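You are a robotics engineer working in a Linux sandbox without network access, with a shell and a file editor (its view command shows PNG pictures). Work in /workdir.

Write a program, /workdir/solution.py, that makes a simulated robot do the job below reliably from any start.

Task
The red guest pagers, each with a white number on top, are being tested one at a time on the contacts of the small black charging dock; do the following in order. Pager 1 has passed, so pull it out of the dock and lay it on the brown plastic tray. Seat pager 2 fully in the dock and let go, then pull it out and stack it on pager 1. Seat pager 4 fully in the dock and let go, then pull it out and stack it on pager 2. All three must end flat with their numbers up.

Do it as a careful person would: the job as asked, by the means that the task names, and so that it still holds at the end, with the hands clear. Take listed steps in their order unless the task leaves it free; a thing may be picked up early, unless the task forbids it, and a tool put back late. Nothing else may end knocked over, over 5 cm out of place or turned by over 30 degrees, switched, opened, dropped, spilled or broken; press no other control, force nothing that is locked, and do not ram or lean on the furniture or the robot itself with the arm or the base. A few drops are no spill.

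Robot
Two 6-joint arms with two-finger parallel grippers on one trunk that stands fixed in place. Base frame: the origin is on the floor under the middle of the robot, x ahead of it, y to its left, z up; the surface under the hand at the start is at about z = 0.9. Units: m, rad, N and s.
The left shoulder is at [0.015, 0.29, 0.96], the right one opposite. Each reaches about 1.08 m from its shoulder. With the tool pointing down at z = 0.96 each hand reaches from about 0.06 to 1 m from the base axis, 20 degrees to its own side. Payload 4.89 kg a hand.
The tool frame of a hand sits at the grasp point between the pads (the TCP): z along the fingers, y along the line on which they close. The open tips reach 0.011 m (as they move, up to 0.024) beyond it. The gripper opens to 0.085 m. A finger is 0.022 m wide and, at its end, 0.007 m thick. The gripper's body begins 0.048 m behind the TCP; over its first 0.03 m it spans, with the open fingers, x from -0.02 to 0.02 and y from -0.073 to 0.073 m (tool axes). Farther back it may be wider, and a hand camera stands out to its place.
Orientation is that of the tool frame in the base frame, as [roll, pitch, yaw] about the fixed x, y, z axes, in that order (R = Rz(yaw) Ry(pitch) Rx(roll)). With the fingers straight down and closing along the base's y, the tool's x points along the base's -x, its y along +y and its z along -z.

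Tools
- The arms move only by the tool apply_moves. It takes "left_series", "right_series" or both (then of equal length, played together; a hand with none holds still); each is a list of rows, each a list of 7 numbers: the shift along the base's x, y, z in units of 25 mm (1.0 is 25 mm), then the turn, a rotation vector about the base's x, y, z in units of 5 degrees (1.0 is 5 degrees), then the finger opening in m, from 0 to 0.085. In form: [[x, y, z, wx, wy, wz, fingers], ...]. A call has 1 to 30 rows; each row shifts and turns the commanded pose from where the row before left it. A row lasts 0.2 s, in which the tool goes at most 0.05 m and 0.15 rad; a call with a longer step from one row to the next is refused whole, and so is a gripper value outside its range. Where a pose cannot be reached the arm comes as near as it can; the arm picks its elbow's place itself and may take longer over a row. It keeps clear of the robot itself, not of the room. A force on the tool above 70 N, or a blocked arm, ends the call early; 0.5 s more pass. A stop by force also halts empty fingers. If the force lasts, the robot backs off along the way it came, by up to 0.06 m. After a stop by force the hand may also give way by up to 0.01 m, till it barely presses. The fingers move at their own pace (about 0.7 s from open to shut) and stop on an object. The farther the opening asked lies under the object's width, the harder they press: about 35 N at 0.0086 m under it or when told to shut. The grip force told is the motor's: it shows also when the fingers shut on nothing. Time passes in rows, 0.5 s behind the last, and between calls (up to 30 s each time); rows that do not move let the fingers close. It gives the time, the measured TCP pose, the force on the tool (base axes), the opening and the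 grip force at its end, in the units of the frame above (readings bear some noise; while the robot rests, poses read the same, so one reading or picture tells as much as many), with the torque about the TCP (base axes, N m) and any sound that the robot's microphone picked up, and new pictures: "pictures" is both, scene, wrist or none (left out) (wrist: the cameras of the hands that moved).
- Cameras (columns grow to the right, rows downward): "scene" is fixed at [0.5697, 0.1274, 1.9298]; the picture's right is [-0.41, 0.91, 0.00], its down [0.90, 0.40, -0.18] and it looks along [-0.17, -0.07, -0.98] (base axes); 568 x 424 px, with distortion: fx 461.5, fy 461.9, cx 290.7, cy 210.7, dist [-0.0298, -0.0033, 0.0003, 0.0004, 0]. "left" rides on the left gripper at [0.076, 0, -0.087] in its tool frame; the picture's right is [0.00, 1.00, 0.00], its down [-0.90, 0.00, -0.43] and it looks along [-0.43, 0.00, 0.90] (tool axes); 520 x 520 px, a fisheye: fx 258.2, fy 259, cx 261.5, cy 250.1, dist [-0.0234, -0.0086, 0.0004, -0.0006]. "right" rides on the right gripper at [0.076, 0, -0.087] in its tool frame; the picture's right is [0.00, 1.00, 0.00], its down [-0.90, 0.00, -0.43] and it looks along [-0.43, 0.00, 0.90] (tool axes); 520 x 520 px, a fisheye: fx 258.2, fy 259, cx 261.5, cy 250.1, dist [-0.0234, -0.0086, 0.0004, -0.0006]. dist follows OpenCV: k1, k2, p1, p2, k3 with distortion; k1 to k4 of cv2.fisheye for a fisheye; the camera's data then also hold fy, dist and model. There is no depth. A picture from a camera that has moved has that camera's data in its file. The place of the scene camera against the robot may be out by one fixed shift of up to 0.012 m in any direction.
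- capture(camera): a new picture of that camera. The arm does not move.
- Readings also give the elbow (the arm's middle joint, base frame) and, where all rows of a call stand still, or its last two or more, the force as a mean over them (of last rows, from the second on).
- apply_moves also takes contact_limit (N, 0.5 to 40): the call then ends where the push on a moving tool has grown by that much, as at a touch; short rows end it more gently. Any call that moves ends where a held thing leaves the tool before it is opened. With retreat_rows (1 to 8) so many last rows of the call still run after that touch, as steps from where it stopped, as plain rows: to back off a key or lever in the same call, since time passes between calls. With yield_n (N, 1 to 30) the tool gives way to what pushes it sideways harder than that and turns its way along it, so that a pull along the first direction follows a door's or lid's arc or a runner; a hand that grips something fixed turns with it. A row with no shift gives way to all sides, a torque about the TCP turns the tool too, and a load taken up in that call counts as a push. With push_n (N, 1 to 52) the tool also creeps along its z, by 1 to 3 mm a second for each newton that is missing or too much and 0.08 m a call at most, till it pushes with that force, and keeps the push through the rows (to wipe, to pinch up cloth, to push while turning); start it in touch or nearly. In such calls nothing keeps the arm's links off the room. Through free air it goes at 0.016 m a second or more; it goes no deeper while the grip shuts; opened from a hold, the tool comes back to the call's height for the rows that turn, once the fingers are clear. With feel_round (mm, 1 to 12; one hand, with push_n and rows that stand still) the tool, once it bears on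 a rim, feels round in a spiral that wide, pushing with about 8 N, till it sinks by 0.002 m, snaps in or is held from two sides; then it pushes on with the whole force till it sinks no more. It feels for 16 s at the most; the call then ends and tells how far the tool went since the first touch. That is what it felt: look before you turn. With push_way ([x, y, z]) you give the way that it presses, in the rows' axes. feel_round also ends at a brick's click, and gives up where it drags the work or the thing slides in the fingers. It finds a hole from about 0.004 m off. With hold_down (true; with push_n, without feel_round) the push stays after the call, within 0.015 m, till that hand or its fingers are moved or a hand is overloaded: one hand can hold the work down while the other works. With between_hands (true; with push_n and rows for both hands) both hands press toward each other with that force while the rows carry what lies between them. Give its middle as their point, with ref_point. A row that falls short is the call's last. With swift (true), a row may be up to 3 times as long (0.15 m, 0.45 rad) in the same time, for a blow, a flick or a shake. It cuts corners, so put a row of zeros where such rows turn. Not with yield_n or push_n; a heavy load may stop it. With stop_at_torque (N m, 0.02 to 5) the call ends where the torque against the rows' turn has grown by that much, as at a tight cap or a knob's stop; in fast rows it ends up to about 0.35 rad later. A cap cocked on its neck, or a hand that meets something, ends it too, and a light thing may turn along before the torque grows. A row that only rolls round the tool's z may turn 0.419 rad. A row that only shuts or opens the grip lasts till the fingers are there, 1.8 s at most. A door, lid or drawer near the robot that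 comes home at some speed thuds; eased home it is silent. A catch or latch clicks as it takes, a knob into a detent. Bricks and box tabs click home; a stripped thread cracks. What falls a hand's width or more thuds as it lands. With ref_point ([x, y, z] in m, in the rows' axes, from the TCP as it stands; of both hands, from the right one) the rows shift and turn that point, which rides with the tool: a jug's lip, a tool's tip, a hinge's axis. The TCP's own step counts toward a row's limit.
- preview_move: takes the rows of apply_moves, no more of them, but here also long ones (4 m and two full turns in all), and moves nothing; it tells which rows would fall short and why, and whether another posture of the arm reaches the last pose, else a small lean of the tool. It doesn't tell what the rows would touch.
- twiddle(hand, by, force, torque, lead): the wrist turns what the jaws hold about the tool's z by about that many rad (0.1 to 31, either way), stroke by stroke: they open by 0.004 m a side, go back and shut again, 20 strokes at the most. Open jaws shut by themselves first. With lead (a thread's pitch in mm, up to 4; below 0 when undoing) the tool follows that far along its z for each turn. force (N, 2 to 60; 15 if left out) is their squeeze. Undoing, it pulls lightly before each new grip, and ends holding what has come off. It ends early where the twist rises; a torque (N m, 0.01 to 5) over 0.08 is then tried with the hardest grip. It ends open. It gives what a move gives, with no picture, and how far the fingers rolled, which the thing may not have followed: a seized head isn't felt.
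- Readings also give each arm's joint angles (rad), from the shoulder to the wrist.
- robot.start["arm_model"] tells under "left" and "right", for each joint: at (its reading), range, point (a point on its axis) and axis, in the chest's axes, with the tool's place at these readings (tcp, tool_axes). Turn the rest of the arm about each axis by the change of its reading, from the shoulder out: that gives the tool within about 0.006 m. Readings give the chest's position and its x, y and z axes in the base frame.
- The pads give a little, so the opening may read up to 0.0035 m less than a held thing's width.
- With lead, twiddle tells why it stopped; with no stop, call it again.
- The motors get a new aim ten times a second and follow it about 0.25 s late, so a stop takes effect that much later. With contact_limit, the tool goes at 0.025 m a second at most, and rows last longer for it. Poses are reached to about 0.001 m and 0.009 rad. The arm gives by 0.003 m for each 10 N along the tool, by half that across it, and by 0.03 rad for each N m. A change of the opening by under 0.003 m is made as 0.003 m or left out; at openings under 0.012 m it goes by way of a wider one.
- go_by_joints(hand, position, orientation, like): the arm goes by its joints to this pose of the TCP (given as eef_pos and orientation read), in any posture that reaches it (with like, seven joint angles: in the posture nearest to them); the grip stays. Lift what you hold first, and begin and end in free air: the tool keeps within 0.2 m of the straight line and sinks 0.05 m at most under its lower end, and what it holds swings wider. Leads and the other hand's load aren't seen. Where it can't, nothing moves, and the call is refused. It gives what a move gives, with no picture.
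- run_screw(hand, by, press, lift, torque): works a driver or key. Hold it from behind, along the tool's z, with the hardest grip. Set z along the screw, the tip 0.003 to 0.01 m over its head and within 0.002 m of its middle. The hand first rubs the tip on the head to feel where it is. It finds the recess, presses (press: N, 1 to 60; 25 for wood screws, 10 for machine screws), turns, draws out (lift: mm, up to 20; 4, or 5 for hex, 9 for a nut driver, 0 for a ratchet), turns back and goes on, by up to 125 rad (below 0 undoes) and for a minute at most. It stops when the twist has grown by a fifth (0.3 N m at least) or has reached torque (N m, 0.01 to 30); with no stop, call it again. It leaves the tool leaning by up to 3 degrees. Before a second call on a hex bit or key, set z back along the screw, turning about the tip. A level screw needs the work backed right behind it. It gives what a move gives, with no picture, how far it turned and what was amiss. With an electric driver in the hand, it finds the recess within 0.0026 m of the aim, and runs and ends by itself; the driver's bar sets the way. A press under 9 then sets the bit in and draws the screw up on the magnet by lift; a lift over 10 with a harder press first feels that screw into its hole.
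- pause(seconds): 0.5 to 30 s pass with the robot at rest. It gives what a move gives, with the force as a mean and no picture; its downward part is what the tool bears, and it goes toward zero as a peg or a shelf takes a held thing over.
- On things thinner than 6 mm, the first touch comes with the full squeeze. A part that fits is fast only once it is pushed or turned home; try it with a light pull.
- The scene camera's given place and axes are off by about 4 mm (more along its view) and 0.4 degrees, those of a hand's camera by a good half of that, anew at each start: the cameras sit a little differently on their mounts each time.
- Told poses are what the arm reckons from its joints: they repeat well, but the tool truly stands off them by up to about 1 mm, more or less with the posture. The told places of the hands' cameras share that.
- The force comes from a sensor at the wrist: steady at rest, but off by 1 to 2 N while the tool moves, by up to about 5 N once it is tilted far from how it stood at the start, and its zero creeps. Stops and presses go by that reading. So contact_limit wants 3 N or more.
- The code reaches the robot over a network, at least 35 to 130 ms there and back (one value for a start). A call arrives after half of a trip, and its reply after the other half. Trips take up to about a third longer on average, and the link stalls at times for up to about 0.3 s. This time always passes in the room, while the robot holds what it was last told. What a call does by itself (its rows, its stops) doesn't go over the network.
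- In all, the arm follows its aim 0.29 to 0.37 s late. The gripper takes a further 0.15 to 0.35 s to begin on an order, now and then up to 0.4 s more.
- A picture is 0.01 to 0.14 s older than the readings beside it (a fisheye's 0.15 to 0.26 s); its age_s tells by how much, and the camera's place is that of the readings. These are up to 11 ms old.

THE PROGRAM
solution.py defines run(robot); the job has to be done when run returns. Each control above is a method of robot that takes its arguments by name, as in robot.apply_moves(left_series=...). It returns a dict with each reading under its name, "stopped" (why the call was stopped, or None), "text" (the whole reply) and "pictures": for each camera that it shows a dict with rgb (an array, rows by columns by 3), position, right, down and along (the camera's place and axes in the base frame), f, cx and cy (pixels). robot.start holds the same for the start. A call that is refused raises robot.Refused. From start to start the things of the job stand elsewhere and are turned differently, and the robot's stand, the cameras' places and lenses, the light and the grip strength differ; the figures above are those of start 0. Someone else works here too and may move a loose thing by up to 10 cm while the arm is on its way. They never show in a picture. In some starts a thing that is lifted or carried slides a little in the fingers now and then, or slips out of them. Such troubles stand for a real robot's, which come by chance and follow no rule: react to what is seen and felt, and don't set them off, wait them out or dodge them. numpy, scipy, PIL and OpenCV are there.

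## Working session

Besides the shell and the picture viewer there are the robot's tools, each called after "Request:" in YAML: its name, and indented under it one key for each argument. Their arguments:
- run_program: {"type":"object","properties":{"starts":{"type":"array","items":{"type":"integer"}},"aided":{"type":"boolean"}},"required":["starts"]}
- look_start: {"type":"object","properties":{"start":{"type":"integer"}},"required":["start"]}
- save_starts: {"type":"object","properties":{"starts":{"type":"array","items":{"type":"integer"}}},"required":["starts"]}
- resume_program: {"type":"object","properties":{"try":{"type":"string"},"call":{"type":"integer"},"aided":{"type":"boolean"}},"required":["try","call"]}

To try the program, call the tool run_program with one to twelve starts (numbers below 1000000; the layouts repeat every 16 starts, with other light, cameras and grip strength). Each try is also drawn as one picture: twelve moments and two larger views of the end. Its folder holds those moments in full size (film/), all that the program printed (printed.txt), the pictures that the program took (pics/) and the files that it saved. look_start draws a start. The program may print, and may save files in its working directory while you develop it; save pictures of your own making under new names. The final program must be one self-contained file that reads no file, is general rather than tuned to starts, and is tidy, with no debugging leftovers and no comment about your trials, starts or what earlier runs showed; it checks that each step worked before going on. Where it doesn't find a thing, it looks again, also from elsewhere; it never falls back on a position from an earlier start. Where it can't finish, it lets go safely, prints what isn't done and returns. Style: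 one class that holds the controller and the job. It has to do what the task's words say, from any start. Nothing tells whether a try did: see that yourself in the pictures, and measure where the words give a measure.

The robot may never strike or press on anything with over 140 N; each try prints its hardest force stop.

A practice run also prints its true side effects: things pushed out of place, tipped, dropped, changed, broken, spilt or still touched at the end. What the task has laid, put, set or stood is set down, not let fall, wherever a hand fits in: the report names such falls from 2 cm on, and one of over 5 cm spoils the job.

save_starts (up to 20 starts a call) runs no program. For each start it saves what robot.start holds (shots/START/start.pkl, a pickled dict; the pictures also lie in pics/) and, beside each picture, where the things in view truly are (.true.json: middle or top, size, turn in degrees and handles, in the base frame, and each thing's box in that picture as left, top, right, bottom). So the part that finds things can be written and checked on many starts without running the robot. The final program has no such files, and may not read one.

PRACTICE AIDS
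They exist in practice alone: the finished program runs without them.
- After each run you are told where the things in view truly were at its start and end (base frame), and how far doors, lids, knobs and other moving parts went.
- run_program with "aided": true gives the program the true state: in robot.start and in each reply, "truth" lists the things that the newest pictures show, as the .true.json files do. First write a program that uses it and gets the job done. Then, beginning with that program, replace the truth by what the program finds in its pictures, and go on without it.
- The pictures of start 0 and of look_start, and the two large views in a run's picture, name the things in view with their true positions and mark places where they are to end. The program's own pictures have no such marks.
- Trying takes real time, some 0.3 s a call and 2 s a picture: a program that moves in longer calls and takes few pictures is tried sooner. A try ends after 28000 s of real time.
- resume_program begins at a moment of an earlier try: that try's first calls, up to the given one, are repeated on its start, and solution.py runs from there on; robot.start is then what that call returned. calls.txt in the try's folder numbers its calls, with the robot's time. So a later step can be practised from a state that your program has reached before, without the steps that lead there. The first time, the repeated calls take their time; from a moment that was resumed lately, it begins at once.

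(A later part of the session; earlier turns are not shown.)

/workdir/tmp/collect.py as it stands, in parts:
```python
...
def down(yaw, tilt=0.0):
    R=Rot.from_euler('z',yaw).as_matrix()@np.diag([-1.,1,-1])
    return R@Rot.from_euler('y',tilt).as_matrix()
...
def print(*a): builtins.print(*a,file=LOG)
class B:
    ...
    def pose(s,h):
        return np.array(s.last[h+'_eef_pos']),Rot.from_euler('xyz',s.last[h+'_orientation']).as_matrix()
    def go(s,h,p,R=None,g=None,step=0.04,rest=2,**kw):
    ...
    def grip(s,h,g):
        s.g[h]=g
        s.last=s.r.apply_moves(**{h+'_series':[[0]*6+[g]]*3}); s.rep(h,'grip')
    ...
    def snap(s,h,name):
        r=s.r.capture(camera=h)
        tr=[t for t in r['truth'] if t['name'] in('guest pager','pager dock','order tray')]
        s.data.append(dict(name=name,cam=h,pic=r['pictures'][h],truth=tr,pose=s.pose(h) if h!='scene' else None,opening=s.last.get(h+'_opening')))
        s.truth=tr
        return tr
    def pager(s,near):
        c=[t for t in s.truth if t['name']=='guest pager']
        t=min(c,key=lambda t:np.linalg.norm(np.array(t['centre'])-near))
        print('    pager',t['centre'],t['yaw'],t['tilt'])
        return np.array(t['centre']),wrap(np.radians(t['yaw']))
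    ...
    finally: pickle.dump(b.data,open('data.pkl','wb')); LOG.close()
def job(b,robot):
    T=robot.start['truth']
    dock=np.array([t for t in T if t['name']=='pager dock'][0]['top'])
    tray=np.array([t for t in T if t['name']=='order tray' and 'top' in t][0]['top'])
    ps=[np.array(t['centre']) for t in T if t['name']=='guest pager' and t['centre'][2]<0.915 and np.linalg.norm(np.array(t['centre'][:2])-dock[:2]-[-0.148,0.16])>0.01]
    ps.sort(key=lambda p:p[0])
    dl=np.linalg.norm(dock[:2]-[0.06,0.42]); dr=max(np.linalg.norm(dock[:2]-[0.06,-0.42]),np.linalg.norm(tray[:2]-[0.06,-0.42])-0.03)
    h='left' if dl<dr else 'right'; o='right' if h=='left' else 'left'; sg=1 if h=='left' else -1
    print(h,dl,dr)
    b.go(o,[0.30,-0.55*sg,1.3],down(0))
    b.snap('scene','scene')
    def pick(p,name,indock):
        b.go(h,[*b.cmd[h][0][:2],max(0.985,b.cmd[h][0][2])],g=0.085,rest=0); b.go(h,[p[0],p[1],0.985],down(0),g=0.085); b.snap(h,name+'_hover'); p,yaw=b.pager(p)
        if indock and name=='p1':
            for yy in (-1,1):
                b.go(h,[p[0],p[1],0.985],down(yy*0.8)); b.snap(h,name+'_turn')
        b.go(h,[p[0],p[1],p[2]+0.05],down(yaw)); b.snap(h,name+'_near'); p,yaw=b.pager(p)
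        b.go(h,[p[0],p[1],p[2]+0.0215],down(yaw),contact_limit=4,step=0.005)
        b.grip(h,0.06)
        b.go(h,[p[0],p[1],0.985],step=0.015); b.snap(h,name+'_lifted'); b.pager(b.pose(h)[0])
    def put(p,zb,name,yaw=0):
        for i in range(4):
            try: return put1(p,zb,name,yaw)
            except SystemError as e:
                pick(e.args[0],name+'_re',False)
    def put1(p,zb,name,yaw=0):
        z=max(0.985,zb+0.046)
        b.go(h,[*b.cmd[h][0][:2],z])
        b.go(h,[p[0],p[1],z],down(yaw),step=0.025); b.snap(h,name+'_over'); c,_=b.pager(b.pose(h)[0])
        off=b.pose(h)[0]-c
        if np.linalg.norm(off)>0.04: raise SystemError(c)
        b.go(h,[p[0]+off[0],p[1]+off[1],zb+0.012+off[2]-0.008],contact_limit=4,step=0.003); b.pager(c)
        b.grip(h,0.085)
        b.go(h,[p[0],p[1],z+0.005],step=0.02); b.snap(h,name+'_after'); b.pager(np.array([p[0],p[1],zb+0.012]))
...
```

Request:
run_program:
  starts: [1,2,3,6,9]
  aided: true

```text
start 1: the program ran to its end; ended at 164 s after 97 calls; force stops 0; side effects: none; picture: runs/005_start1/film.png
truly, at the start (base frame, m): guest pager middle [0.768, -0.04, 0.921], turned 90.0 degrees; order tray top [0.419, 0.248, 0.903], turned 60.0 degrees; guest pager middle [0.511, -0.091, 0.912], turned -63.0 degrees; pager dock top [0.768, -0.04, 0.91], turned -90.0 degrees; guest pager middle [0.603, -0.203, 0.912], turned 121.0 degrees; checker switch middle [0.761, 0.24, 1.025], turned to -26.0 degrees (shut -26.0, open 26.0); guest pager middle [0.62, 0.12, 0.912], turned 90.0 degrees; reader seven key middle [0.528, -0.303, 0.936], slid to -0.0 (shut 0.0, open 0.004); reader clear key middle [0.502, -0.303, 0.936], slid to -0.0 (shut 0.0, open 0.004); reader four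 key middle [0.554, -0.303, 0.936], slid to -0.0 (shut 0.0, open 0.004); reader one key middle [0.58, -0.303, 0.936], slid to -0.0 (shut 0.0, open 0.004); reader eight key middle [0.528, -0.33, 0.936], slid to -0.0 (shut 0.0, open 0.004); reader zero key middle [0.502, -0.33, 0.936], slid to -0.0 (shut 0.0, open 0.004); order tray middle [0.419, 0.248, 0.907], turned 60.0 degrees; reader five key middle [0.554, -0.33, 0.936], slid to -0.0 (shut 0.0, open 0.004); reader two key middle [0.58, -0.33, 0.936], slid to -0.0 (shut 0.0, open 0.004)
truly, at the end (base frame, m): guest pager middle [0.419, 0.25, 0.916], turned 90.0 degrees; order tray top [0.419, 0.248, 0.903], turned 60.0 degrees; guest pager middle [0.419, 0.249, 0.94], turned -90.0 degrees; pager dock top [0.768, -0.04, 0.91], turned -90.0 degrees; guest pager middle [0.418, 0.249, 0.964], turned 90.0 degrees; reader ok key middle [0.502, -0.357, 0.936], slid to -0.0 (shut 0.0, open 0.004); reader zero key middle [0.502, -0.33, 0.936], slid to -0.0 (shut 0.0, open 0.004); reader clear key middle [0.502, -0.303, 0.936], slid to -0.0 (shut 0.0, open 0.004); reader nine key middle [0.528, -0.357, 0.936], slid to -0.0 (shut 0.0, open 0.004); reader eight key middle [0.528, -0.33, 0.936], slid to -0.0 (shut 0.0, open 0.004); reader seven key middle [0.528, -0.303, 0.936], slid to -0.0 (shut 0.0, open 0.004); reader six key middle [0.554, -0.357, 0.936], slid to -0.0 (shut 0.0, open 0.004); reader five key middle [0.554, -0.33, 0.936], slid to -0.0 (shut 0.0, open 0.004); reader four key middle [0.554, -0.303, 0.936], slid to -0.0 (shut 0.0, open 0.004); reader three key middle [0.58, -0.357, 0.936], slid to -0.0 (shut 0.0, open 0.004); reader two key middle [0.58, -0.33, 0.936], slid to -0.0 (shut 0.0, open 0.004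)
truly, parts that move: checker switch turns from -26 (shut) to 26 (open) degrees: -26 at the start, -26 to -26 on the way, -26 at the end; reader seven key slides from 0 (shut) to 4 (open) mm: -0 at the start, -0 to -0 on the way, -0 at the end; reader clear key slides from 0 (shut) to 4 (open) mm: -0 at the start, -0 to -0 on the way, -0 at the end; reader four key slides from 0 (shut) to 4 (open) mm: -0 at the start, -0 to -0 on the way, -0 at the end; reader one key slides from 0 (shut) to 4 (open) mm: -0 at the start, -0 to -0 on the way, -0 at the end; reader eight key slides from 0 (shut) to 4 (open) mm: -0 at the start, -0 to -0 on the way, -0 at the end; reader zero key slides from 0 (shut) to 4 (open) mm: -0 at the start, -0 to -0 on the way, -0 at the end; reader five key slides from 0 (shut) to 4 (open) mm: -0 at the start, -0 to -0 on the way, -0 at the end

start 2: the program ran to its end; ended at 177 s after 121 calls; force stops 0; side effects: none; picture: runs/005_start2/film.png
truly, at the start (base frame, m): guest pager middle [0.818, -0.09, 0.921], turned 90.0 degrees; order tray top [0.541, 0.24, 0.903], turned 174.0 degrees; guest pager middle [0.519, -0.105, 0.912], turned 126.0 degrees; pager dock top [0.818, -0.09, 0.91], turned -90.0 degrees; guest pager middle [0.615, -0.27, 0.912], turned -80.0 degrees; order tray middle [0.541, 0.24, 0.907], turned 174.0 degrees; guest pager middle [0.67, 0.07, 0.912], turned 90.0 degrees; checker switch middle [0.811, 0.19, 1.025], turned to -26.0 degrees (shut -26.0, open 26.0); reader clear key middle [0.552, -0.353, 0.936], slid to -0.0 (shut 0.0, open 0.004); reader seven key middle [0.578, -0.353, 0.936], slid to -0.0 (shut 0.0, open 0.004); reader zero key middle [0.552, -0.38, 0.936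], slid to -0.0 (shut 0.0, open 0.004); reader eight key middle [0.578, -0.38, 0.936], slid to -0.0 (shut 0.0, open 0.004); reader four key middle [0.604, -0.353, 0.936], slid to -0.0 (shut 0.0, open 0.004); teaspoon middle [0.448, -0.27, 0.907], turned 90.0 degrees; reader ok key middle [0.552, -0.407, 0.936], slid to -0.0 (shut 0.0, open 0.004); reader five key middle [0.604, -0.38, 0.936], slid to -0.0 (shut 0.0, open 0.004)
truly, at the end (base frame, m): guest pager middle [0.541, 0.239, 0.916], turned 90.0 degrees; order tray top [0.541, 0.24, 0.903], turned 174.0 degrees; guest pager middle [0.541, 0.24, 0.94], turned 90.0 degrees; pager dock top [0.818, -0.09, 0.91], turned -90.0 degrees; guest pager middle [0.541, 0.24, 0.964], turned -91.0 degrees; reader clear key middle [0.552, -0.353, 0.936], slid to -0.0 (shut 0.0, open 0.004); reader zero key middle [0.552, -0.38, 0.936], slid to -0.0 (shut 0.0, open 0.004); reader ok key middle [0.552, -0.407, 0.936], slid to -0.0 (shut 0.0, open 0.004); reader seven key middle [0.578, -0.353, 0.936], slid to -0.0 (shut 0.0, open 0.004); reader eight key middle [0.578, -0.38, 0.936], slid to -0.0 (shut 0.0, open 0.004); teaspoon middle [0.448, -0.27, 0.907], turned 90.0 degrees; reader nine key middle [0.578, -0.407, 0.936], slid to -0.0 (shut 0.0, open 0.004); reader four key middle [0.604, -0.353, 0.936], slid to -0.0 (shut 0.0, open 0.004); reader five key middle [0.604, -0.38, 0.936], slid to -0.0 (shut 0.0, open 0.004); reader six key middle [0.604, -0.407, 0.936], slid to -0.0 (shut 0.0, open 0.004); reader one key middle [0.63, -0.353, 0.936], slid to -0.0 (shut 0.0, open 0.004)
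truly, parts that move: checker switch turns from -26 (shut) to 26 (open) degrees: -26 at the start, -26 to -26 on the way, -26 at the end; reader clear key slides from 0 (shut) to 4 (open) mm: -0 at the start, -0 to -0 on the way, -0 at the end; reader seven key slides from 0 (shut) to 4 (open) mm: -0 at the start, -0 to -0 on the way, -0 at the end; reader zero key slides from 0 (shut) to 4 (open) mm: -0 at the start, -0 to -0 on the way, -0 at the end; reader eight key slides from 0 (shut) to 4 (open) mm: -0 at the start, -0 to -0 on the way, -0 at the end; reader four key slides from 0 (shut) to 4 (open) mm: -0 at the start, -0 to -0 on the way, -0 at the end; reader ok key slides from 0 (shut) to 4 (open) mm: -0 at the start, -0 to -0 on the way, -0 at the end; reader five key slides from 0 (shut) to 4 (open) mm: -0 at the start, -0 to -0 on the way, -0 at the end

start 3: the program ran to its end; ended at 157 s after 97 calls; force stops 0; side effects: none; picture: runs/005_start3/film.png
truly, at the start (base frame, m): guest pager middle [0.718, 0.01, 0.921], turned 90.0 degrees; order tray top [0.474, 0.374, 0.903], turned -1.0 degrees; guest pager middle [0.332, 0.068, 0.912], turned 161.0 degrees; pager dock top [0.718, 0.01, 0.91], turned -90.0 degrees; guest pager middle [0.463, -0.032, 0.912], turned -127.0 degrees; reader one key middle [0.53, -0.253, 0.936], slid to -0.0 (shut 0.0, open 0.004); reader four key middle [0.504, -0.253, 0.936], slid to -0.0 (shut 0.0, open 0.004); reader seven key middle [0.478, -0.253, 0.936], slid to -0.0 (shut 0.0, open 0.004); reader two key middle [0.53, -0.28, 0.936], slid to -0.0 (shut 0.0, open 0.004); reader five key middle [0.504, -0.28, 0.936], slid to -0.0 (shut 0.0, open 0.004); reader clear key middle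 [0.452, -0.253, 0.936], slid to -0.0 (shut 0.0, open 0.004); reader eight key middle [0.478, -0.28, 0.936], slid to -0.0 (shut 0.0, open 0.004); reader zero key middle [0.452, -0.28, 0.936], slid to -0.0 (shut 0.0, open 0.004); reader three key middle [0.53, -0.307, 0.936], slid to -0.0 (shut 0.0, open 0.004); reader six key middle [0.504, -0.307, 0.936], slid to -0.0 (shut 0.0, open 0.004); card reader middle [0.53, -0.28, 0.916], turned -90.0 degrees
truly, at the end (base frame, m): guest pager middle [0.473, 0.374, 0.916], turned 90.0 degrees; order tray top [0.474, 0.374, 0.903], turned -1.0 degrees; guest pager middle [0.475, 0.374, 0.94], turned 180.0 degrees; pager dock top [0.718, 0.01, 0.91], turned -90.0 degrees; guest pager middle [0.473, 0.374, 0.964], turned -90.0 degrees; order tray middle [0.474, 0.374, 0.907], turned -1.0 degrees; juice key middle [0.562, -0.538, 1.024], slid to -0.0 (shut 0.0, open 0.004); pan lid middle [0.637, 0.617, 1.13], turned -90.0 degrees; soda key middle [0.562, -0.58, 1.024], slid to -0.0 (shut 0.0, open 0.004); bain marie heat dial middle [0.464, 0.58, 0.95], turned to 270.0 degrees (shut 270.0, open 0.0); clear key middle [0.562, -0.622, 1.024], slid to -0.0 (shut 0.0, open 0.004); checker switch middle [0.711, 0.29, 1.025], turned to -26.0 degrees (shut -26.0, open 26.0); cash key middle [0.562, -0.664, 1.024], slid to -0.0 (shut 0.0, open 0.004); food pan middle [0.637, 0.617, 1.063], turned -90.0 degrees; burger key middle [0.61, -0.538, 1.024], slid to -0.0 (shut 0.0, open 0.004); hot dog key middle [0.61, -0.58, 1.024], slid to -0.0 (shut 0.0, open 0.004)
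truly, parts that move: reader one key slides from 0 (shut) to 4 (open) mm: -0 at the start, -0 to -0 on the way, -0 at the end; reader four key slides from 0 (shut) to 4 (open) mm: -0 at the start, -0 to -0 on the way, -0 at the end; reader seven key slides from 0 (shut) to 4 (open) mm: -0 at the start, -0 to -0 on the way, -0 at the end; reader two key slides from 0 (shut) to 4 (open) mm: -0 at the start, -0 to -0 on the way, -0 at the end; reader five key slides from 0 (shut) to 4 (open) mm: -0 at the start, -0 to -0 on the way, -0 at the end; reader clear key slides from 0 (shut) to 4 (open) mm: -0 at the start, -0 to -0 on the way, -0 at the end; reader eight key slides from 0 (shut) to 4 (open) mm: -0 at the start, -0 to -0 on the way, -0 at the end; reader zero key slides from 0 (shut) to 4 (open) mm: -0 at the start, -0 to -0 on the way, -0 at the end

start 6: the program ran to its end; ended at 169 s after 109 calls; force stops 0; side effects: none; picture: runs/005_start6/film.png
truly, at the start (base frame, m): guest pager middle [0.818, 0.01, 0.921], turned 90.0 degrees; order tray top [0.443, 0.292, 0.903], turned 103.0 degrees; guest pager middle [0.61, -0.036, 0.912], turned 17.0 degrees; pager dock top [0.818, 0.01, 0.91], turned -90.0 degrees; guest pager middle [0.654, -0.169, 0.912], turned -26.0 degrees; reader clear key middle [0.552, -0.253, 0.936], slid to -0.0 (shut 0.0, open 0.004); reader seven key middle [0.578, -0.253, 0.936], slid to -0.0 (shut 0.0, open 0.004); reader zero key middle [0.552, -0.28, 0.936], slid to -0.0 (shut 0.0, open 0.004); reader eight key middle [0.578, -0.28, 0.936], slid to -0.0 (shut 0.0, open 0.004); reader four key middle [0.604, -0.253, 0.936], slid to -0.0 (shut 0.0, open 0.004); reader ok key middle [0.552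, -0.307, 0.936], slid to -0.0 (shut 0.0, open 0.004); reader five key middle [0.604, -0.28, 0.936], slid to -0.0 (shut 0.0, open 0.004); reader nine key middle [0.578, -0.307, 0.936], slid to -0.0 (shut 0.0, open 0.004); reader one key middle [0.63, -0.253, 0.936], slid to -0.0 (shut 0.0, open 0.004); reader six key middle [0.604, -0.307, 0.936], slid to -0.0 (shut 0.0, open 0.004); reader two key middle [0.63, -0.28, 0.936], slid to -0.0 (shut 0.0, open 0.004)
truly, at the end (base frame, m): guest pager middle [0.444, 0.291, 0.916], turned 90.0 degrees; order tray top [0.443, 0.292, 0.903], turned 103.0 degrees; guest pager middle [0.443, 0.292, 0.94], turned 0.0 degrees; pager dock top [0.818, 0.01, 0.91], turned -90.0 degrees; guest pager middle [0.445, 0.292, 0.964], turned -2.0 degrees; order tray middle [0.443, 0.292, 0.907], turned 103.0 degrees; bain marie heat dial middle [0.564, 0.58, 0.95], turned to 270.0 degrees (shut 270.0, open 0.0); paper napkin middle [0.448, 0.598, 0.9], its own corners [[0.548, 0.55, 0.9], [0.548, 0.55, 0.901], [0.348, 0.55, 0.9], [0.348, 0.55, 0.9]], 51% lying open
truly, parts that move: reader clear key slides from 0 (shut) to 4 (open) mm: -0 at the start, -0 to -0 on the way, -0 at the end; reader seven key slides from 0 (shut) to 4 (open) mm: -0 at the start, -0 to -0 on the way, -0 at the end; reader zero key slides from 0 (shut) to 4 (open) mm: -0 at the start, -0 to -0 on the way, -0 at the end; reader eight key slides from 0 (shut) to 4 (open) mm: -0 at the start, -0 to -0 on the way, -0 at the end; reader four key slides from 0 (shut) to 4 (open) mm: -0 at the start, -0 to -0 on the way, -0 at the end; reader ok key slides from 0 (shut) to 4 (open) mm: -0 at the start, -0 to -0 on the way, -0 at the end; reader five key slides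 from 0 (shut) to 4 (open) mm: -0 at the start, -0 to -0 on the way, -0 at the end; reader nine key slides from 0 (shut) to 4 (open) mm: -0 at the start, -0 to -0 on the way, -0 at the end

start 9: the program ran to its end; ended at 187 s after 121 calls; force stops 0; side effects: none; picture: runs/005_start9/film.png
truly, at the start (base frame, m): guest pager middle [0.818, -0.04, 0.921], turned 90.0 degrees; order tray top [0.538, 0.331, 0.903], turned -7.0 degrees; guest pager middle [0.465, -0.075, 0.912], turned 1.0 degrees; pager dock top [0.818, -0.04, 0.91], turned -90.0 degrees; guest pager middle [0.609, -0.183, 0.912], turned 22.0 degrees; reader seven key middle [0.578, -0.303, 0.936], slid to -0.0 (shut 0.0, open 0.004); reader four key middle [0.604, -0.303, 0.936], slid to -0.0 (shut 0.0, open 0.004); reader clear key middle [0.552, -0.303, 0.936], slid to -0.0 (shut 0.0, open 0.004); reader one key middle [0.63, -0.303, 0.936], slid to -0.0 (shut 0.0, open 0.004); reader eight key middle [0.578, -0.33, 0.936], slid to -0.0 (shut 0.0, open 0.004); reader five key middle [0.604, -0.33, 0.936], slid to -0.0 (shut 0.0, open 0.004); reader zero key middle [0.552, -0.33, 0.936], slid to -0.0 (shut 0.0, open 0.004); reader two key middle [0.63, -0.33, 0.936], slid to -0.0 (shut 0.0, open 0.004); reader nine key middle [0.578, -0.357, 0.936], slid to -0.0 (shut 0.0, open 0.004); reader six key middle [0.604, -0.357, 0.936], slid to -0.0 (shut 0.0, open 0.004); reader ok key middle [0.552, -0.357, 0.936], slid to -0.0 (shut 0.0, open 0.004)
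truly, at the end (base frame, m): guest pager middle [0.522, 0.306, 0.916], turned 90.0 degrees; order tray top [0.538, 0.331, 0.903], turned -7.0 degrees; guest pager middle [0.522, 0.305, 0.94], turned 0.0 degrees; pager dock top [0.818, -0.04, 0.91], turned -90.0 degrees; guest pager middle [0.522, 0.306, 0.964], turned 0.0 degrees; reader ok key middle [0.552, -0.357, 0.936], slid to -0.0 (shut 0.0, open 0.004); reader zero key middle [0.552, -0.33, 0.936], slid to -0.0 (shut 0.0, open 0.004); reader clear key middle [0.552, -0.303, 0.936], slid to -0.0 (shut 0.0, open 0.004); reader nine key middle [0.578, -0.357, 0.936], slid to -0.0 (shut 0.0, open 0.004); reader eight key middle [0.578, -0.33, 0.936], slid to -0.0 (shut 0.0, open 0.004); reader seven key middle [0.578, -0.303, 0.936], slid to -0.0 (shut 0.0, open 0.004); reader six key middle [0.604, -0.357, 0.936], slid to -0.0 (shut 0.0, open 0.004); reader five key middle [0.604, -0.33, 0.936], slid to -0.0 (shut 0.0, open 0.004); reader four key middle [0.604, -0.303, 0.936], slid to -0.0 (shut 0.0, open 0.004); teaspoon middle [0.448, -0.22, 0.907], turned 90.0 degrees; reader three key middle [0.63, -0.357, 0.936], slid to -0.0 (shut 0.0, open 0.004)
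truly, parts that move: reader seven key slides from 0 (shut) to 4 (open) mm: -0 at the start, -0 to -0 on the way, -0 at the end; reader four key slides from 0 (shut) to 4 (open) mm: -0 at the start, -0 to -0 on the way, -0 at the end; reader clear key slides from 0 (shut) to 4 (open) mm: -0 at the start, -0 to -0 on the way, -0 at the end; reader one key slides from 0 (shut) to 4 (open) mm: -0 at the start, -0 to -0 on the way, -0 at the end; reader eight key slides from 0 (shut) to 4 (open) mm: -0 at the start, -0 to -0 on the way, -0 at the end; reader five key slides from 0 (shut) to 4 (open) mm: -0 at the start, -0 to -0 on the way, -0 at the end; reader zero key slides from 0 (shut) to 4 (open) mm: -0 at the start, -0 to -0 on the way, -0 at the end; reader two key slides from 0 (shut) to 4 (open) mm: -0 at the start, -0 to -0 on the way, -0 at the end
```

```bash
cd /workdir; for s in 2 6 9; do echo == $s; grep -n -B3 -A4 -E "left the tool|short|sound|thud" runs/005_start$s/log.txt | cut -c1-200 | sed -E 's/; the commanded pose.*//' ; done | head -70; echo; for s in 1 2 3 6 9; do grep -E "pager" runs/005_start$s/log.txt | awk '$NF!=0' ; done; python3 - <<'E'
import json,glob
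seen=set()
for f in glob.glob('shots/*/pics/*.true.json'):
    for t in json.load(open(f))['things']:
        if t['name'] not in seen and 'key' not in t['name'] or (t['name']=='order tray' and 'centre' in t and 'tt' not in seen):
            seen.add(t['name']); print(f[:9],{k:v for k,v in t.items() if k!='box'})
            if t['name']=='order tray' and 'centre' in t: seen.add('tt')
E
```

```text
== 2
49-go [ 0.818 -0.09   0.985] t 92.7 [0.8176, -0.0891, 0.9849] F [0.5, 0.1, -0.4] o 0.0719 24.5 []
50-    pager [0.818, -0.089, 0.964] 89.0 0
51-go [ 0.818 -0.09   0.985] t 94.0 [0.8175, -0.0891, 0.9849] F [0.7, 0.1, -0.4] o 0.0719 24.1 []
52:go [0.541 0.24  0.985] t 96.5 [0.6672, 0.0881, 0.9847] F [0.4, 0.0, 0.1] o 0.0604 0.0 ['stopped in row 10 (right hand): the held thing left the tool
53-    pager [0.695, 0.06, 0.936] 92.0 0
54-go [0.6672 0.0881 0.985 ] t 97.8 [0.6671, 0.0883, 0.9848] F [0.7, -1.0, -0.4] o 0.0851 0.1 []
55-go [0.695 0.06  0.985] t 99.0 [0.6954, 0.06, 0.9853] F [0.8, -0.7, -0.4] o 0.0851 0.0 []
56-    pager [0.695, 0.06, 0.936] 92.0 0
--
95-go [ 0.82  -0.089  0.985] t 149.0 [0.8197, -0.0885, 0.9846] F [0.9, -1.1, -1.2] o 0.0719 24.7 []
96-    pager [0.82, -0.088, 0.964] -90.0 0
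97-go [ 0.82  -0.089  0.997] t 150.4 [0.8198, -0.0886, 0.9962] F [1.4, -0.7, -0.9] o 0.0719 25.0 []
98:go [0.541 0.24  0.997] t 152.8 [0.6765, 0.0806, 0.9971] F [1.0, -0.1, -0.1] o 0.0604 0.0 ['stopped in row 10 (right hand): the held thing left the tool
99-    pager [0.702, 0.053, 0.936] -90.0 0
100-go [0.6765 0.0806 0.9971] t 154.1 [0.6767, 0.0805, 0.9969] F [0.8, 0.5, 0.0] o 0.0851 0.0 []
101-go [0.702 0.053 0.985] t 155.3 [0.7014, 0.0531, 0.9849] F [1.2, 0.2, -0.3] o 0.0851 0.2 []
102-    pager [0.702, 0.053, 0.936] -90.0 0
== 6
66-go [ 0.654 -0.169  0.985] t 119.2 [0.6529, -0.1693, 0.9844] F [-0.1, 0.2, -1.0] o 0.072 39.0 []
67-    pager [0.654, -0.169, 0.963] -26.0 0
68-go [ 0.654 -0.169  0.985] t 120.6 [0.6529, -0.1694, 0.9844] F [0.0, 0.2, -0.9] o 0.072 39.8 []
69:go [0.818 0.01  0.985] t 122.2 [0.7392, -0.0749, 0.9846] F [-0.7, 0.0, 0.2] o 0.06 0.1 ['stopped in row 6 (left hand): the held thing left the tool
70-    pager [0.703, -0.109, 0.912] -19.0 0
71-go [ 0.7392 -0.0749  0.985 ] t 123.6 [0.7394, -0.0748, 0.9846] F [-0.5, -0.1, 0.2] o 0.0852 0.1 []
72-go [ 0.703 -0.109  0.985] t 125.1 [0.7026, -0.1089, 0.9848] F [0.0, 0.4, 0.0] o 0.0852 0.1 []
73-    pager [0.703, -0.109, 0.912] -19.0 0
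== 9
32-go [ 0.465 -0.075  0.985] t 51.7 [0.4641, -0.0759, 0.9851] F [-0.2, 0.4, -1.6] o 0.0722 29.0 []
33-    pager [0.464, -0.076, 0.964] 1.0 0
34-go [ 0.465 -0.075  0.985] t 53.1 [0.4641, -0.0759, 0.9851] F [0.0, 0.1, -1.7] o 0.0722 28.0 []
35:go [ 0.818 -0.04   0.985] t 55.9 [0.7163, -0.0513, 0.985] F [0.0, 0.2, -0.3] o 0.0599 0.0 ['stopped in row 11 (right hand): the held thing left the tool
36-    pager [0.673, -0.052, 0.912] -6.0 0
37-go [ 0.7163 -0.0513  0.985 ] t 57.3 [0.7166, -0.0514, 0.9848] F [-0.3, 0.1, -0.1] o 0.0851 0.0 []
38-go [ 0.673 -0.052  0.985] t 58.8 [0.673, -0.0514, 0.9851] F [-0.1, 0.1, 0.0] o 0.0851 0.1 []
39-    pager [0.673, -0.052, 0.912] -6.0 0
--
41-    pager [0.673, -0.052, 0.912] -6.0 0
42-go [ 0.673  -0.052   0.9335] t 62.6 [0.6731, -0.0513, 0.9331] F [0.8, 0.4, 0.4] o 0.0851 0.1 []
43-grip None t 64.4 [0.6731, -0.0513, 0.9335] F [0.4, 0.2, 1.1] o 0.0722 29.0 []
44:go [ 0.673 -0.052  0.985] t 65.9 [0.6731, -0.0516, 0.9853] F [0.1, 0.3, -0.1] o 0.0599 0.0 ['stopped in row 6 (right hand): the held thing left the tool
45-    pager [0.671, -0.051, 0.912] -2.0 0
46-go [ 0.6731 -0.0516  0.985 ] t 67.3 [0.6732, -0.0516, 0.985] F [-0.2, 0.2, -0.1] o 0.0599 0.1 []
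47-go [ 0.818 -0.04   0.985] t 69.6 [0.8173, -0.0402, 0.9845] F [-0.5, 0.1, -0.3] o 0.0599 0.1 []
48-    pager [0.671, -0.051, 0.912] -2.0 0

    pager [0.768, -0.039, 0.964] 90.0 1
    pager [0.418, 0.249, 0.964] 90.0 1
    pager [0.418, 0.249, 0.964] 90.0 1
    pager [0.818, 0.011, 0.963] -2.0 1
    pager [0.444, 0.292, 0.975] -1.0 1
    pager [0.444, 0.292, 0.975] -1.0 1
shots/3/p {'name': 'guest pager', 'centre': [0.718, 0.01, 0.921], 'size': [0.072, 0.072, 0.024], 'yaw': 90.0, 'tilt': 0, 'foot_top_z': [0.909, 0.933]}
shots/3/p {'name': 'order tray', 'top': [0.474, 0.374, 0.903], 'size': [0.25, 0.14], 'yaw': -1.0}
shots/3/p {'name': 'pager dock', 'top': [0.718, 0.01, 0.91], 'size': [0.08, 0.08], 'yaw': -90.0}
shots/3/p {'name': 'card reader', 'centre': [0.53, -0.28, 0.916], 'size': [0.09, 0.195, 0.032], 'yaw': -90.0, 'tilt': 0, 'foot_top_z': [0.9, 0.932]}
shots/8/p {'name': 'teaspoon', 'centre': [0.398, -0.17, 0.907], 'size': [0.14, 0.029, 0.014], 'yaw': 90.0, 'tilt': 0, 'foot_top_z': [0.9, 0.914], 'handles': [[0.398, -0.189, 0.907]]}
shots/5/p {'name': 'checker switch', 'centre': [0.761, 0.24, 1.025], 'handles': [[0.758, 0.24, 1.031]], 'moves': 'turns', 'axis': [0.0, 1.0, 0.0], 'pivot': [0.766, 0.24, 1.015], 'now': -26.0, 'shut_open': [-26.0, 26.0]}
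shots/5/p {'name': 'order tray', 'centre': [0.495, 0.295, 0.907], 'size': [0.28, 0.17, 0.014], 'yaw': 164.0, 'tilt': 0, 'foot_top_z': [0.9, 0.914]}
shots/11/ {'name': 'bain marie heat dial', 'centre': [0.564, 0.53, 0.95], 'handles': [[0.562, 0.53, 0.95]], 'moves': 'turns', 'axis': [-1.0, 0.0, 0.0], 'pivot': [0.571, 0.53, 0.95], 'now': 270.0, 'shut_open': [270.0, 0.0]}
shots/11/ {'name': 'pan lid', 'centre': [0.737, 0.567, 1.13], 'size': [0.177, 0.316, 0.037], 'yaw': -90.0, 'tilt': 0, 'foot_top_z': [1.112, 1.149], 'handles': [[0.737, 0.567, 1.143]]}
shots/11/ {'name': 'food pan', 'centre': [0.737, 0.567, 1.063], 'size': [0.181, 0.32, 0.1], 'yaw': -90.0, 'tilt': 0, 'foot_top_z': [1.013, 1.113]}
```

View /workdir/runs/005_start3/film.png

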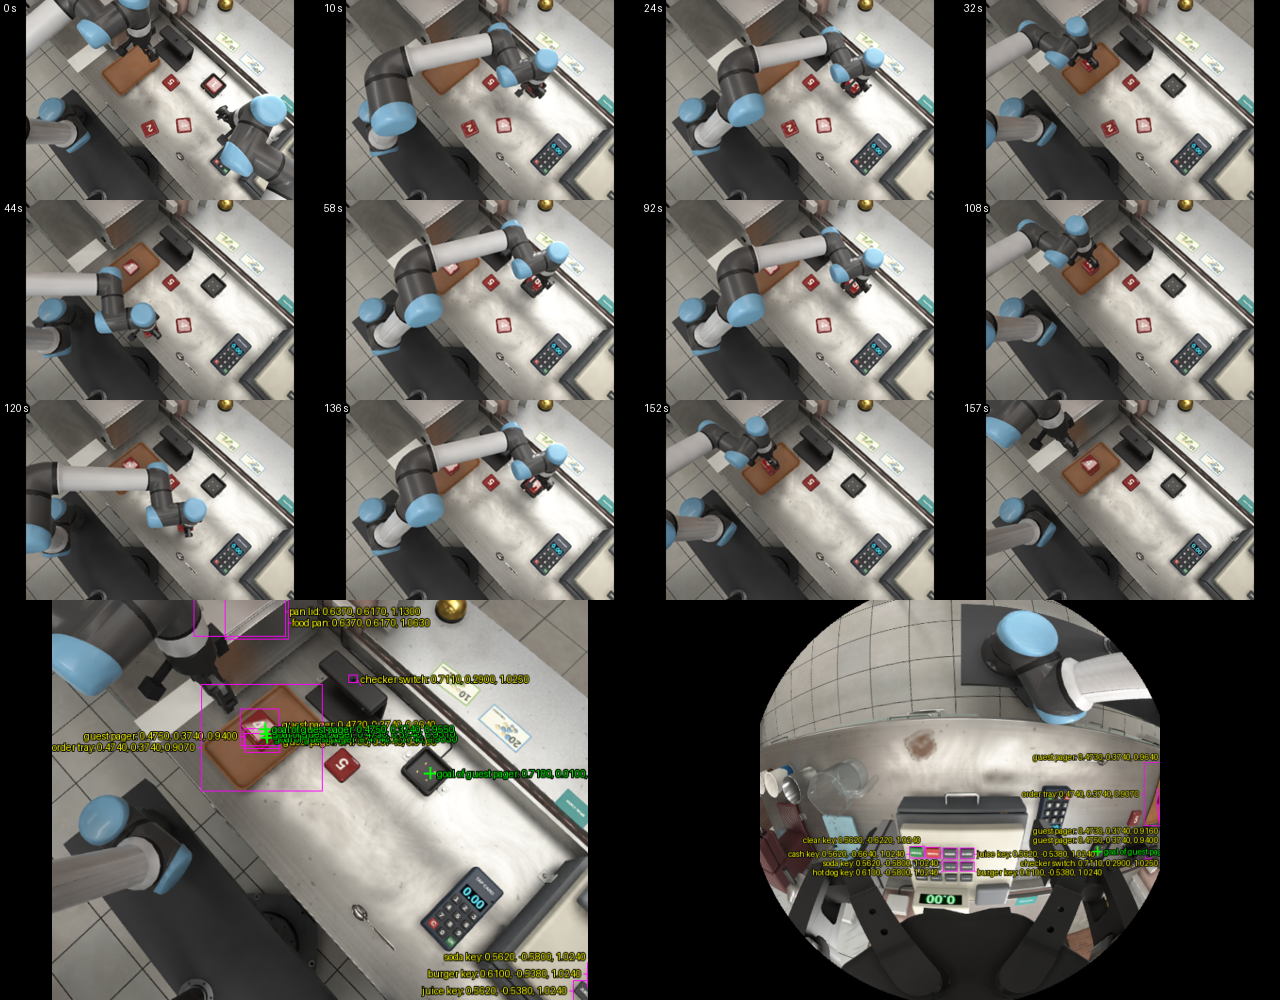

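```bash
cd /workdir; python3 - <<'E'
s=open('tmp/collect.py').read()
s=s[:s.index('def job(')]
s+='''
def job(b,robot):
    T=robot.start['truth']
    dock=np.array([t for t in T if t['name']=='pager dock'][0]['top'])
    ps=[np.array(t['centre']) for t in T if t['name']=='guest pager' and t['centre'][2]<0.915]
    ps.sort(key=lambda p:p[0]); p=ps[0]; home=p.copy()
    h='right'
    b.go('left',[0.30,0.55,1.3],down(0))
    def inhand():
        b.snap(h,'x'); P,R=b.pose(h)
        c=[t for t in b.truth if t['name']=='guest pager']
        t=min(c,key=lambda t:np.linalg.norm(np.array(t['centre'])-P))
        print('   INHAND',np.round(1000*(np.array(t['centre'])-P),1),t['yaw'],t['tilt'],b.last[h+'_opening'],b.last[h+'_grasp_force'],b.last['t'])
        return np.array(t['centre'])
    for k in range(8):
        b.go(h,[p[0],p[1],0.975],down(0),g=0.085); b.snap(h,'h'); p,yaw=b.pager(p)
        b.go(h,[p[0],p[1],0.975],down(yaw))
        b.go(h,[p[0],p[1],0.920],down(yaw),contact_limit=4,step=0.01)
        b.grip(h,0.0 if k%2 else 0.06)
        for q in ([p[0],p[1],0.965],[dock[0]-0.12,dock[1],0.965],[home[0],home[1],0.965]):
            b.go(h,q,step=0.025); p=inhand()
            if b.last[h+'_opening']<0.068: break
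        else:
            b.go(h,[home[0],home[1],0.915],contact_limit=4,step=0.01); b.grip(h,0.085); p=home.copy()
        b.go(h,[*b.cmd[h][0][:2],0.975],g=0.085)
'''
open('solution.py','w').write(s)
E
```

```text
(no output)
```

Request:
run_program:
  starts: [0,9]
  aided: true

```text
start 0: the program ran to its end; ended at 179 s after 107 calls; force stops 0; side effects: none; picture: runs/006_start0/film.png
truly, at the start (base frame, m): guest pager middle [0.768, -0.04, 0.921], turned 90.0 degrees; order tray top [0.408, 0.272, 0.903], turned -101.0 degrees; guest pager middle [0.415, -0.052, 0.912], turned -128.0 degrees; pager dock top [0.768, -0.04, 0.91], turned -90.0 degrees; guest pager middle [0.597, -0.151, 0.912], turned 99.0 degrees; reader one key middle [0.58, -0.303, 0.936], slid to -0.0 (shut 0.0, open 0.004); reader four key middle [0.554, -0.303, 0.936], slid to -0.0 (shut 0.0, open 0.004); reader two key middle [0.58, -0.33, 0.936], slid to -0.0 (shut 0.0, open 0.004); reader five key middle [0.554, -0.33, 0.936], slid to -0.0 (shut 0.0, open 0.004); reader seven key middle [0.528, -0.303, 0.936], slid to -0.0 (shut 0.0, open 0.004); reader three key middle [0.58, -0.357, 0.936], slid to -0.0 (shut 0.0, open 0.004); reader eight key middle [0.528, -0.33, 0.936], slid to -0.0 (shut 0.0, open 0.004); reader six key middle [0.554, -0.357, 0.936], slid to -0.0 (shut 0.0, open 0.004); reader nine key middle [0.528, -0.357, 0.936], slid to -0.0 (shut 0.0, open 0.004); reader clear key middle [0.502, -0.303, 0.936], slid to -0.0 (shut 0.0, open 0.004); reader zero key middle [0.502, -0.33, 0.936], slid to -0.0 (shut 0.0, open 0.004)
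truly, at the end (base frame, m): guest pager middle [0.768, -0.04, 0.921], turned 90.0 degrees; order tray top [0.408, 0.272, 0.903], turned -101.0 degrees; guest pager middle [0.416, -0.052, 0.912], turned -132.0 degrees; pager dock top [0.768, -0.04, 0.91], turned -90.0 degrees; guest pager middle [0.597, -0.151, 0.912], turned 99.0 degrees; teaspoon middle [0.398, -0.22, 0.907], turned 90.0 degrees; reader clear key middle [0.502, -0.303, 0.936], slid to -0.0 (shut 0.0, open 0.004); guest pager middle [0.62, 0.12, 0.912], turned 90.0 degrees; reader seven key middle [0.528, -0.303, 0.936], slid to -0.0 (shut 0.0, open 0.004); reader four key middle [0.554, -0.303, 0.936], slid to -0.0 (shut 0.0, open 0.004); reader zero key middle [0.502, -0.33, 0.936], slid to -0.0 (shut 0.0, open 0.004); reader eight key middle [0.528, -0.33, 0.936], slid to -0.0 (shut 0.0, open 0.004); reader one key middle [0.58, -0.303, 0.936], slid to -0.0 (shut 0.0, open 0.004); reader five key middle [0.554, -0.33, 0.936], slid to -0.0 (shut 0.0, open 0.004); reader ok key middle [0.502, -0.357, 0.936], slid to -0.0 (shut 0.0, open 0.004); reader two key middle [0.58, -0.33, 0.936], slid to -0.0 (shut 0.0, open 0.004)
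truly, parts that move: reader one key slides from 0 (shut) to 4 (open) mm: -0 at the start, -0 to -0 on the way, -0 at the end; reader four key slides from 0 (shut) to 4 (open) mm: -0 at the start, -0 to -0 on the way, -0 at the end; reader two key slides from 0 (shut) to 4 (open) mm: -0 at the start, -0 to -0 on the way, -0 at the end; reader five key slides from 0 (shut) to 4 (open) mm: -0 at the start, -0 to -0 on the way, -0 at the end; reader seven key slides from 0 (shut) to 4 (open) mm: -0 at the start, -0 to -0 on the way, -0 at the end; reader three key slides from 0 (shut) to 4 (open) mm: -0 at the start, -0 to -0 on the way, -0 at the end; reader eight key slides from 0 (shut) to 4 (open) mm: -0 at the start, -0 to -0 on the way, -0 at the end; reader six key slides from 0 (shut) to 4 (open) mm: -0 at the start, -0 to -0 on the way, -0 at the end

start 9: the program ran to its end; ended at 154 s after 103 calls; force stops 0; side effects: none; picture: runs/006_start9/film.png
truly, at the start (base frame, m): guest pager middle [0.818, -0.04, 0.921], turned 90.0 degrees; order tray top [0.538, 0.331, 0.903], turned -7.0 degrees; guest pager middle [0.465, -0.075, 0.912], turned 1.0 degrees; pager dock top [0.818, -0.04, 0.91], turned -90.0 degrees; guest pager middle [0.609, -0.183, 0.912], turned 22.0 degrees; reader seven key middle [0.578, -0.303, 0.936], slid to -0.0 (shut 0.0, open 0.004); reader four key middle [0.604, -0.303, 0.936], slid to -0.0 (shut 0.0, open 0.004); reader clear key middle [0.552, -0.303, 0.936], slid to -0.0 (shut 0.0, open 0.004); reader one key middle [0.63, -0.303, 0.936], slid to -0.0 (shut 0.0, open 0.004); reader eight key middle [0.578, -0.33, 0.936], slid to -0.0 (shut 0.0, open 0.004); reader five key middle [0.604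, -0.33, 0.936], slid to -0.0 (shut 0.0, open 0.004); reader zero key middle [0.552, -0.33, 0.936], slid to -0.0 (shut 0.0, open 0.004); reader two key middle [0.63, -0.33, 0.936], slid to -0.0 (shut 0.0, open 0.004); reader nine key middle [0.578, -0.357, 0.936], slid to -0.0 (shut 0.0, open 0.004); reader six key middle [0.604, -0.357, 0.936], slid to -0.0 (shut 0.0, open 0.004); reader ok key middle [0.552, -0.357, 0.936], slid to -0.0 (shut 0.0, open 0.004)
truly, at the end (base frame, m): guest pager middle [0.818, -0.04, 0.921], turned 90.0 degrees; order tray top [0.538, 0.331, 0.903], turned -7.0 degrees; guest pager middle [0.643, -0.048, 0.912], turned 1.0 degrees; pager dock top [0.818, -0.04, 0.91], turned -90.0 degrees; guest pager middle [0.609, -0.183, 0.912], turned 22.0 degrees; teaspoon middle [0.448, -0.22, 0.907], turned 90.0 degrees; guest pager middle [0.67, 0.12, 0.912], turned 90.0 degrees; reader clear key middle [0.552, -0.303, 0.936], slid to -0.0 (shut 0.0, open 0.004); reader seven key middle [0.578, -0.303, 0.936], slid to -0.0 (shut 0.0, open 0.004); reader four key middle [0.604, -0.303, 0.936], slid to -0.0 (shut 0.0, open 0.004); reader one key middle [0.63, -0.303, 0.936], slid to -0.0 (shut 0.0, open 0.004); reader zero key middle [0.552, -0.33, 0.936], slid to -0.0 (shut 0.0, open 0.004); reader eight key middle [0.578, -0.33, 0.936], slid to -0.0 (shut 0.0, open 0.004); reader five key middle [0.604, -0.33, 0.936], slid to -0.0 (shut 0.0, open 0.004); reader two key middle [0.63, -0.33, 0.936], slid to -0.0 (shut 0.0, open 0.004); card reader middle [0.63, -0.33, 0.916], turned -90.0 degrees
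truly, parts that move: reader seven key slides from 0 (shut) to 4 (open) mm: -0 at the start, -0 to -0 on the way, -0 at the end; reader four key slides from 0 (shut) to 4 (open) mm: -0 at the start, -0 to -0 on the way, -0 at the end; reader clear key slides from 0 (shut) to 4 (open) mm: -0 at the start, -0 to -0 on the way, -0 at the end; reader one key slides from 0 (shut) to 4 (open) mm: -0 at the start, -0 to -0 on the way, -0 at the end; reader eight key slides from 0 (shut) to 4 (open) mm: -0 at the start, -0 to -0 on the way, -0 at the end; reader five key slides from 0 (shut) to 4 (open) mm: -0 at the start, -0 to -0 on the way, -0 at the end; reader zero key slides from 0 (shut) to 4 (open) mm: -0 at the start, -0 to -0 on the way, -0 at the end; reader two key slides from 0 (shut) to 4 (open) mm: -0 at the start, -0 to -0 on the way, -0 at the end
```

```bash
cd /workdir; for s in 0 9; do echo == $s; grep -E "INHAND|^grip.*0.07" runs/006_start$s/log.txt | sed -E 's/^grip.*( o .*)/GRIP\1/' | cut -c1-70 | tr '\n' ';' | sed 's/GRIP/\nGRIP/g; s/   INHAND//g'; echo; done
```

```text
== 0

GRIP o 0.0722 34.4 []; [ 0.4 -0.2 -7.7] -128.0 0 0.0722 35.0 15.4; [ 0.3 -0.4 -8.2] -128.0 0 0.0722 34.7 18.5; [-0.1  0.  -7.8] -128.0 0 0.0722 34.9 21.7;
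GRIP o 0.0722 34.3 []; [ 0.6 -0.2 -8.7] -128.0 0 0.0722 34.2 39.4; [ 1.1  0.2 -8.5] -128.0 0 0.0722 34.6 42.5; [ 63.1   2.8 -52.9] -129.0 0 0.0296 2.1 45.3;
GRIP o 0.0722 34.6 []; [-0.3 -0.1 -9.1] -129.0 0 0.0722 34.6 58.4; [-0.3  0.4 -8.6] -129.0 0 0.0722 34.5 60.9; [-0.2  0.  -8.8] -129.0 0 0.0722 35.1 64.0;
GRIP o 0.0722 34.7 []; [ 0.1 -0.2 -7.7] -129.0 0 0.0722 34.6 81.8; [ 0.   0.  -8.3] -129.0 0 0.0722 34.4 84.9; [-0.1  0.1 -8.4] -129.0 0 0.0722 34.5 88.0;
GRIP o 0.0722 34.7 []; [ 0.5 -0.3 -7.8] -129.0 0 0.0722 35.1 105.1; [-0.2  0.4 -7.3] -129.0 0 0.0722 35.4 108.2; [ 0.2 -0.2 -7.6] -129.0 0 0.0722 35.5 111.4;
GRIP o 0.0722 34.7 []; [ 0.8 -0.2 -8.9] -129.0 0 0.0722 35.1 129.1; [-73.6  -6.9 -52.8] -132.0 0 0.0 16.0 131.8;
GRIP o 0.0722 35.0 []; [ 0.4  0.2 -8.7] -132.0 0 0.0722 34.7 144.2; [-0.3 -0.6 -8.5] -132.0 0 0.0722 34.9 146.4; [ 0.2  0.4 -9. ] -132.0 0 0.0722 34.4 149.5;
GRIP o 0.0722 34.4 []; [ 1.2 -0.3 -8.4] -132.0 0 0.0722 34.7 166.7; [ 1.  -0.1 -8.4] -132.0 0 0.0722 34.8 169.9; [ 0.6 -0.3 -7.9] -132.0 0 0.0722 34.6 173.0;
== 9

GRIP o 0.0722 28.8 []; [-0.2  0.5 -7.6] 1.0 0 0.0722 29.0 13.7; [ 0.2 -0.6 -8.2] 1.0 0 0.0722 28.7 16.9; [ 79.   11.3 -52.4] 1.0 0 0.0599 0.0 19.2;
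GRIP o 0.0722 28.6 []; [  0.1   0.1 -22.2] 1.0 1 0.0722 29.1 30.2; [ -0.2  -0.5 -21.9] 1.0 1 0.0722 28.7 32.4; [  0.3   0.3 -21.9] 1.0 1 0.0722 28.9 35.6;
GRIP o 0.0851 0.2 [];
GRIP o 0.0722 28.7 []; [ 0.4  0.2 -8.8] 1.0 0 0.0722 29.2 50.6; [ 0.5 -0.2 -8.7] 1.0 0 0.0722 28.7 53.8; [ 0.8  0.  -8.8] 1.0 0 0.0722 29.0 56.9;
GRIP o 0.0851 0.1 [];
GRIP o 0.0722 28.6 []; [ 0.4 -0.2 -7.6] 1.0 0 0.0722 29.1 73.2; [ 0.4 -0.6 -7.8] 1.0 0 0.0722 28.7 76.4; [ 72.8  10.8 -52.6] 1.0 0 0.03 1.9 79.2;
GRIP o 0.0722 28.8 []; [-0.3  0.1 -8.1] 1.0 0 0.0722 28.8 90.8; [ -0.3   0.3 -53. ] 1.0 0 0.0599 0.0 93.5;
GRIP o 0.0722 28.4 []; [ 0.   0.3 -7.5] 1.0 0 0.0722 28.9 104.5; [ 0.   0.3 -7.4] 1.0 0 0.0722 29.0 105.9; [-0.1 -0.1 -7.3] 1.0 0 0.0722 28.8 109.1;
GRIP o 0.0851 0.1 [];
GRIP o 0.0722 28.9 []; [ 0.3  0.3 -8.9] 1.0 0 0.0722 29.2 124.8; [-0.4  0.4 -8.6] 1.0 0 0.0722 28.6 128.0; [ 0.  -0.1 -8.7] 1.0 0 0.0722 29.0 131.2;
GRIP o 0.0851 0.1 [];
GRIP o 0.0722 29.1 []; [-0.4 -0.1 -8.7] 1.0 0 0.0722 28.7 147.0; [ 0.6 -0.5 -8.3] 1.0 0 0.0722 29.5 150.2; [ 80.2  12.3 -52.7] 1.0 0 0.0163 1.7 152.1;
```

```bash
cd /workdir
cat > tmp/vis0.py <<'E'
import numpy as np, cv2, pickle, glob
from scipy.spatial.transform import Rotation as Rot
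class View:
    def __init__(s,pic):
        s.rgb=np.asarray(pic['rgb']).astype(np.float32)
        s.C=np.array(pic['position'],float)
        A=np.array([pic['right'],pic['down'],pic['along']],float).T
        U,_,Vt=np.linalg.svd(A); s.R=U@Vt
        s.f=np.array([pic['f'],pic.get('fy',pic['f'])]); s.c=np.array([pic['cx'],pic['cy']])
        s.k=np.array(pic.get('dist',[0]*5),float); s.fish=pic.get('model')=='fisheye'
        s.red=s.rgb@np.float32([1,-2,1])
    def project(s,P):
        Q=(np.asarray(P)-s.C)@s.R; x,y,z=Q[...,0],Q[...,1],Q[...,2]; k=s.k
        if s.fish:
            r=np.hypot(x,y)+1e-12; t=np.arctan2(r,z); t2=t*t
            g=t*(1+t2*(k[0]+t2*(k[1]+t2*(k[2]+t2*k[3]))))/r
            u,v=x*g,y*g
        else:
            x,y=x/z,y/z; r2=x*x+y*y; g=1+r2*(k[0]+r2*(k[1]+r2*k[4]))
            u=x*g+2*k[2]*x*y+k[3]*(r2+2*x*x); v=y*g+k[2]*(r2+2*y*y)+2*k[3]*x*y
        return np.stack([u,v],-1)*s.f+s.c
    def sample(s,img,uv):
        uv=uv.astype(np.float32)
        return cv2.remap(img,uv[...,0],uv[...,1],cv2.INTER_LINEAR)
def Rz(a): return Rot.from_euler('z',a).as_matrix()
def load():
    out={}
    for f in sorted(glob.glob('runs/005_*/data.pkl')+['runs/004_start0/data.pkl']):
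        out[f.split('/')[1]]=pickle.load(open(f,'rb'))
    return out
def nearest(d,P=None):
    c=[t for t in d['truth'] if t['name']=='guest pager']
    if P is None: P=d['pose'][0]
    return min(c,key=lambda t:np.linalg.norm(np.array(t['centre'])-P))
E
cat > tmp/tops.py <<'E'
import sys; sys.path.insert(0,'tmp')
from vis0 import *
rows=[]
g=np.mgrid[-45:45:0.75,-45:45:0.75]/1000
for k,D in load().items():
    ims=[]
    for d in D:
        if d['cam']=='scene' or not any(x in d['name'] for x in('hover','near','after')): continue
        v=View(d['pic']); t=nearest(d)
        P=np.stack([g[1],-g[0],0*g[0]+0.012],-1)@Rz(np.radians(t['yaw'])).T+t['centre']
        ims.append(v.sample(v.rgb,v.project(P)))
    ims=ims[:15]
    while len(ims)<15: ims.append(ims[0]*0)
    rows.append(np.hstack(ims))
cv2.imwrite('tmp/m.png',np.vstack(rows)[...,::-1])
E
python3 tmp/tops.py
```

```text
[ WARN:0@0.663] global loadsave.cpp:1063 imwrite_ Unsupported depth image for selected encoder is fallbacked to CV_8U.
```

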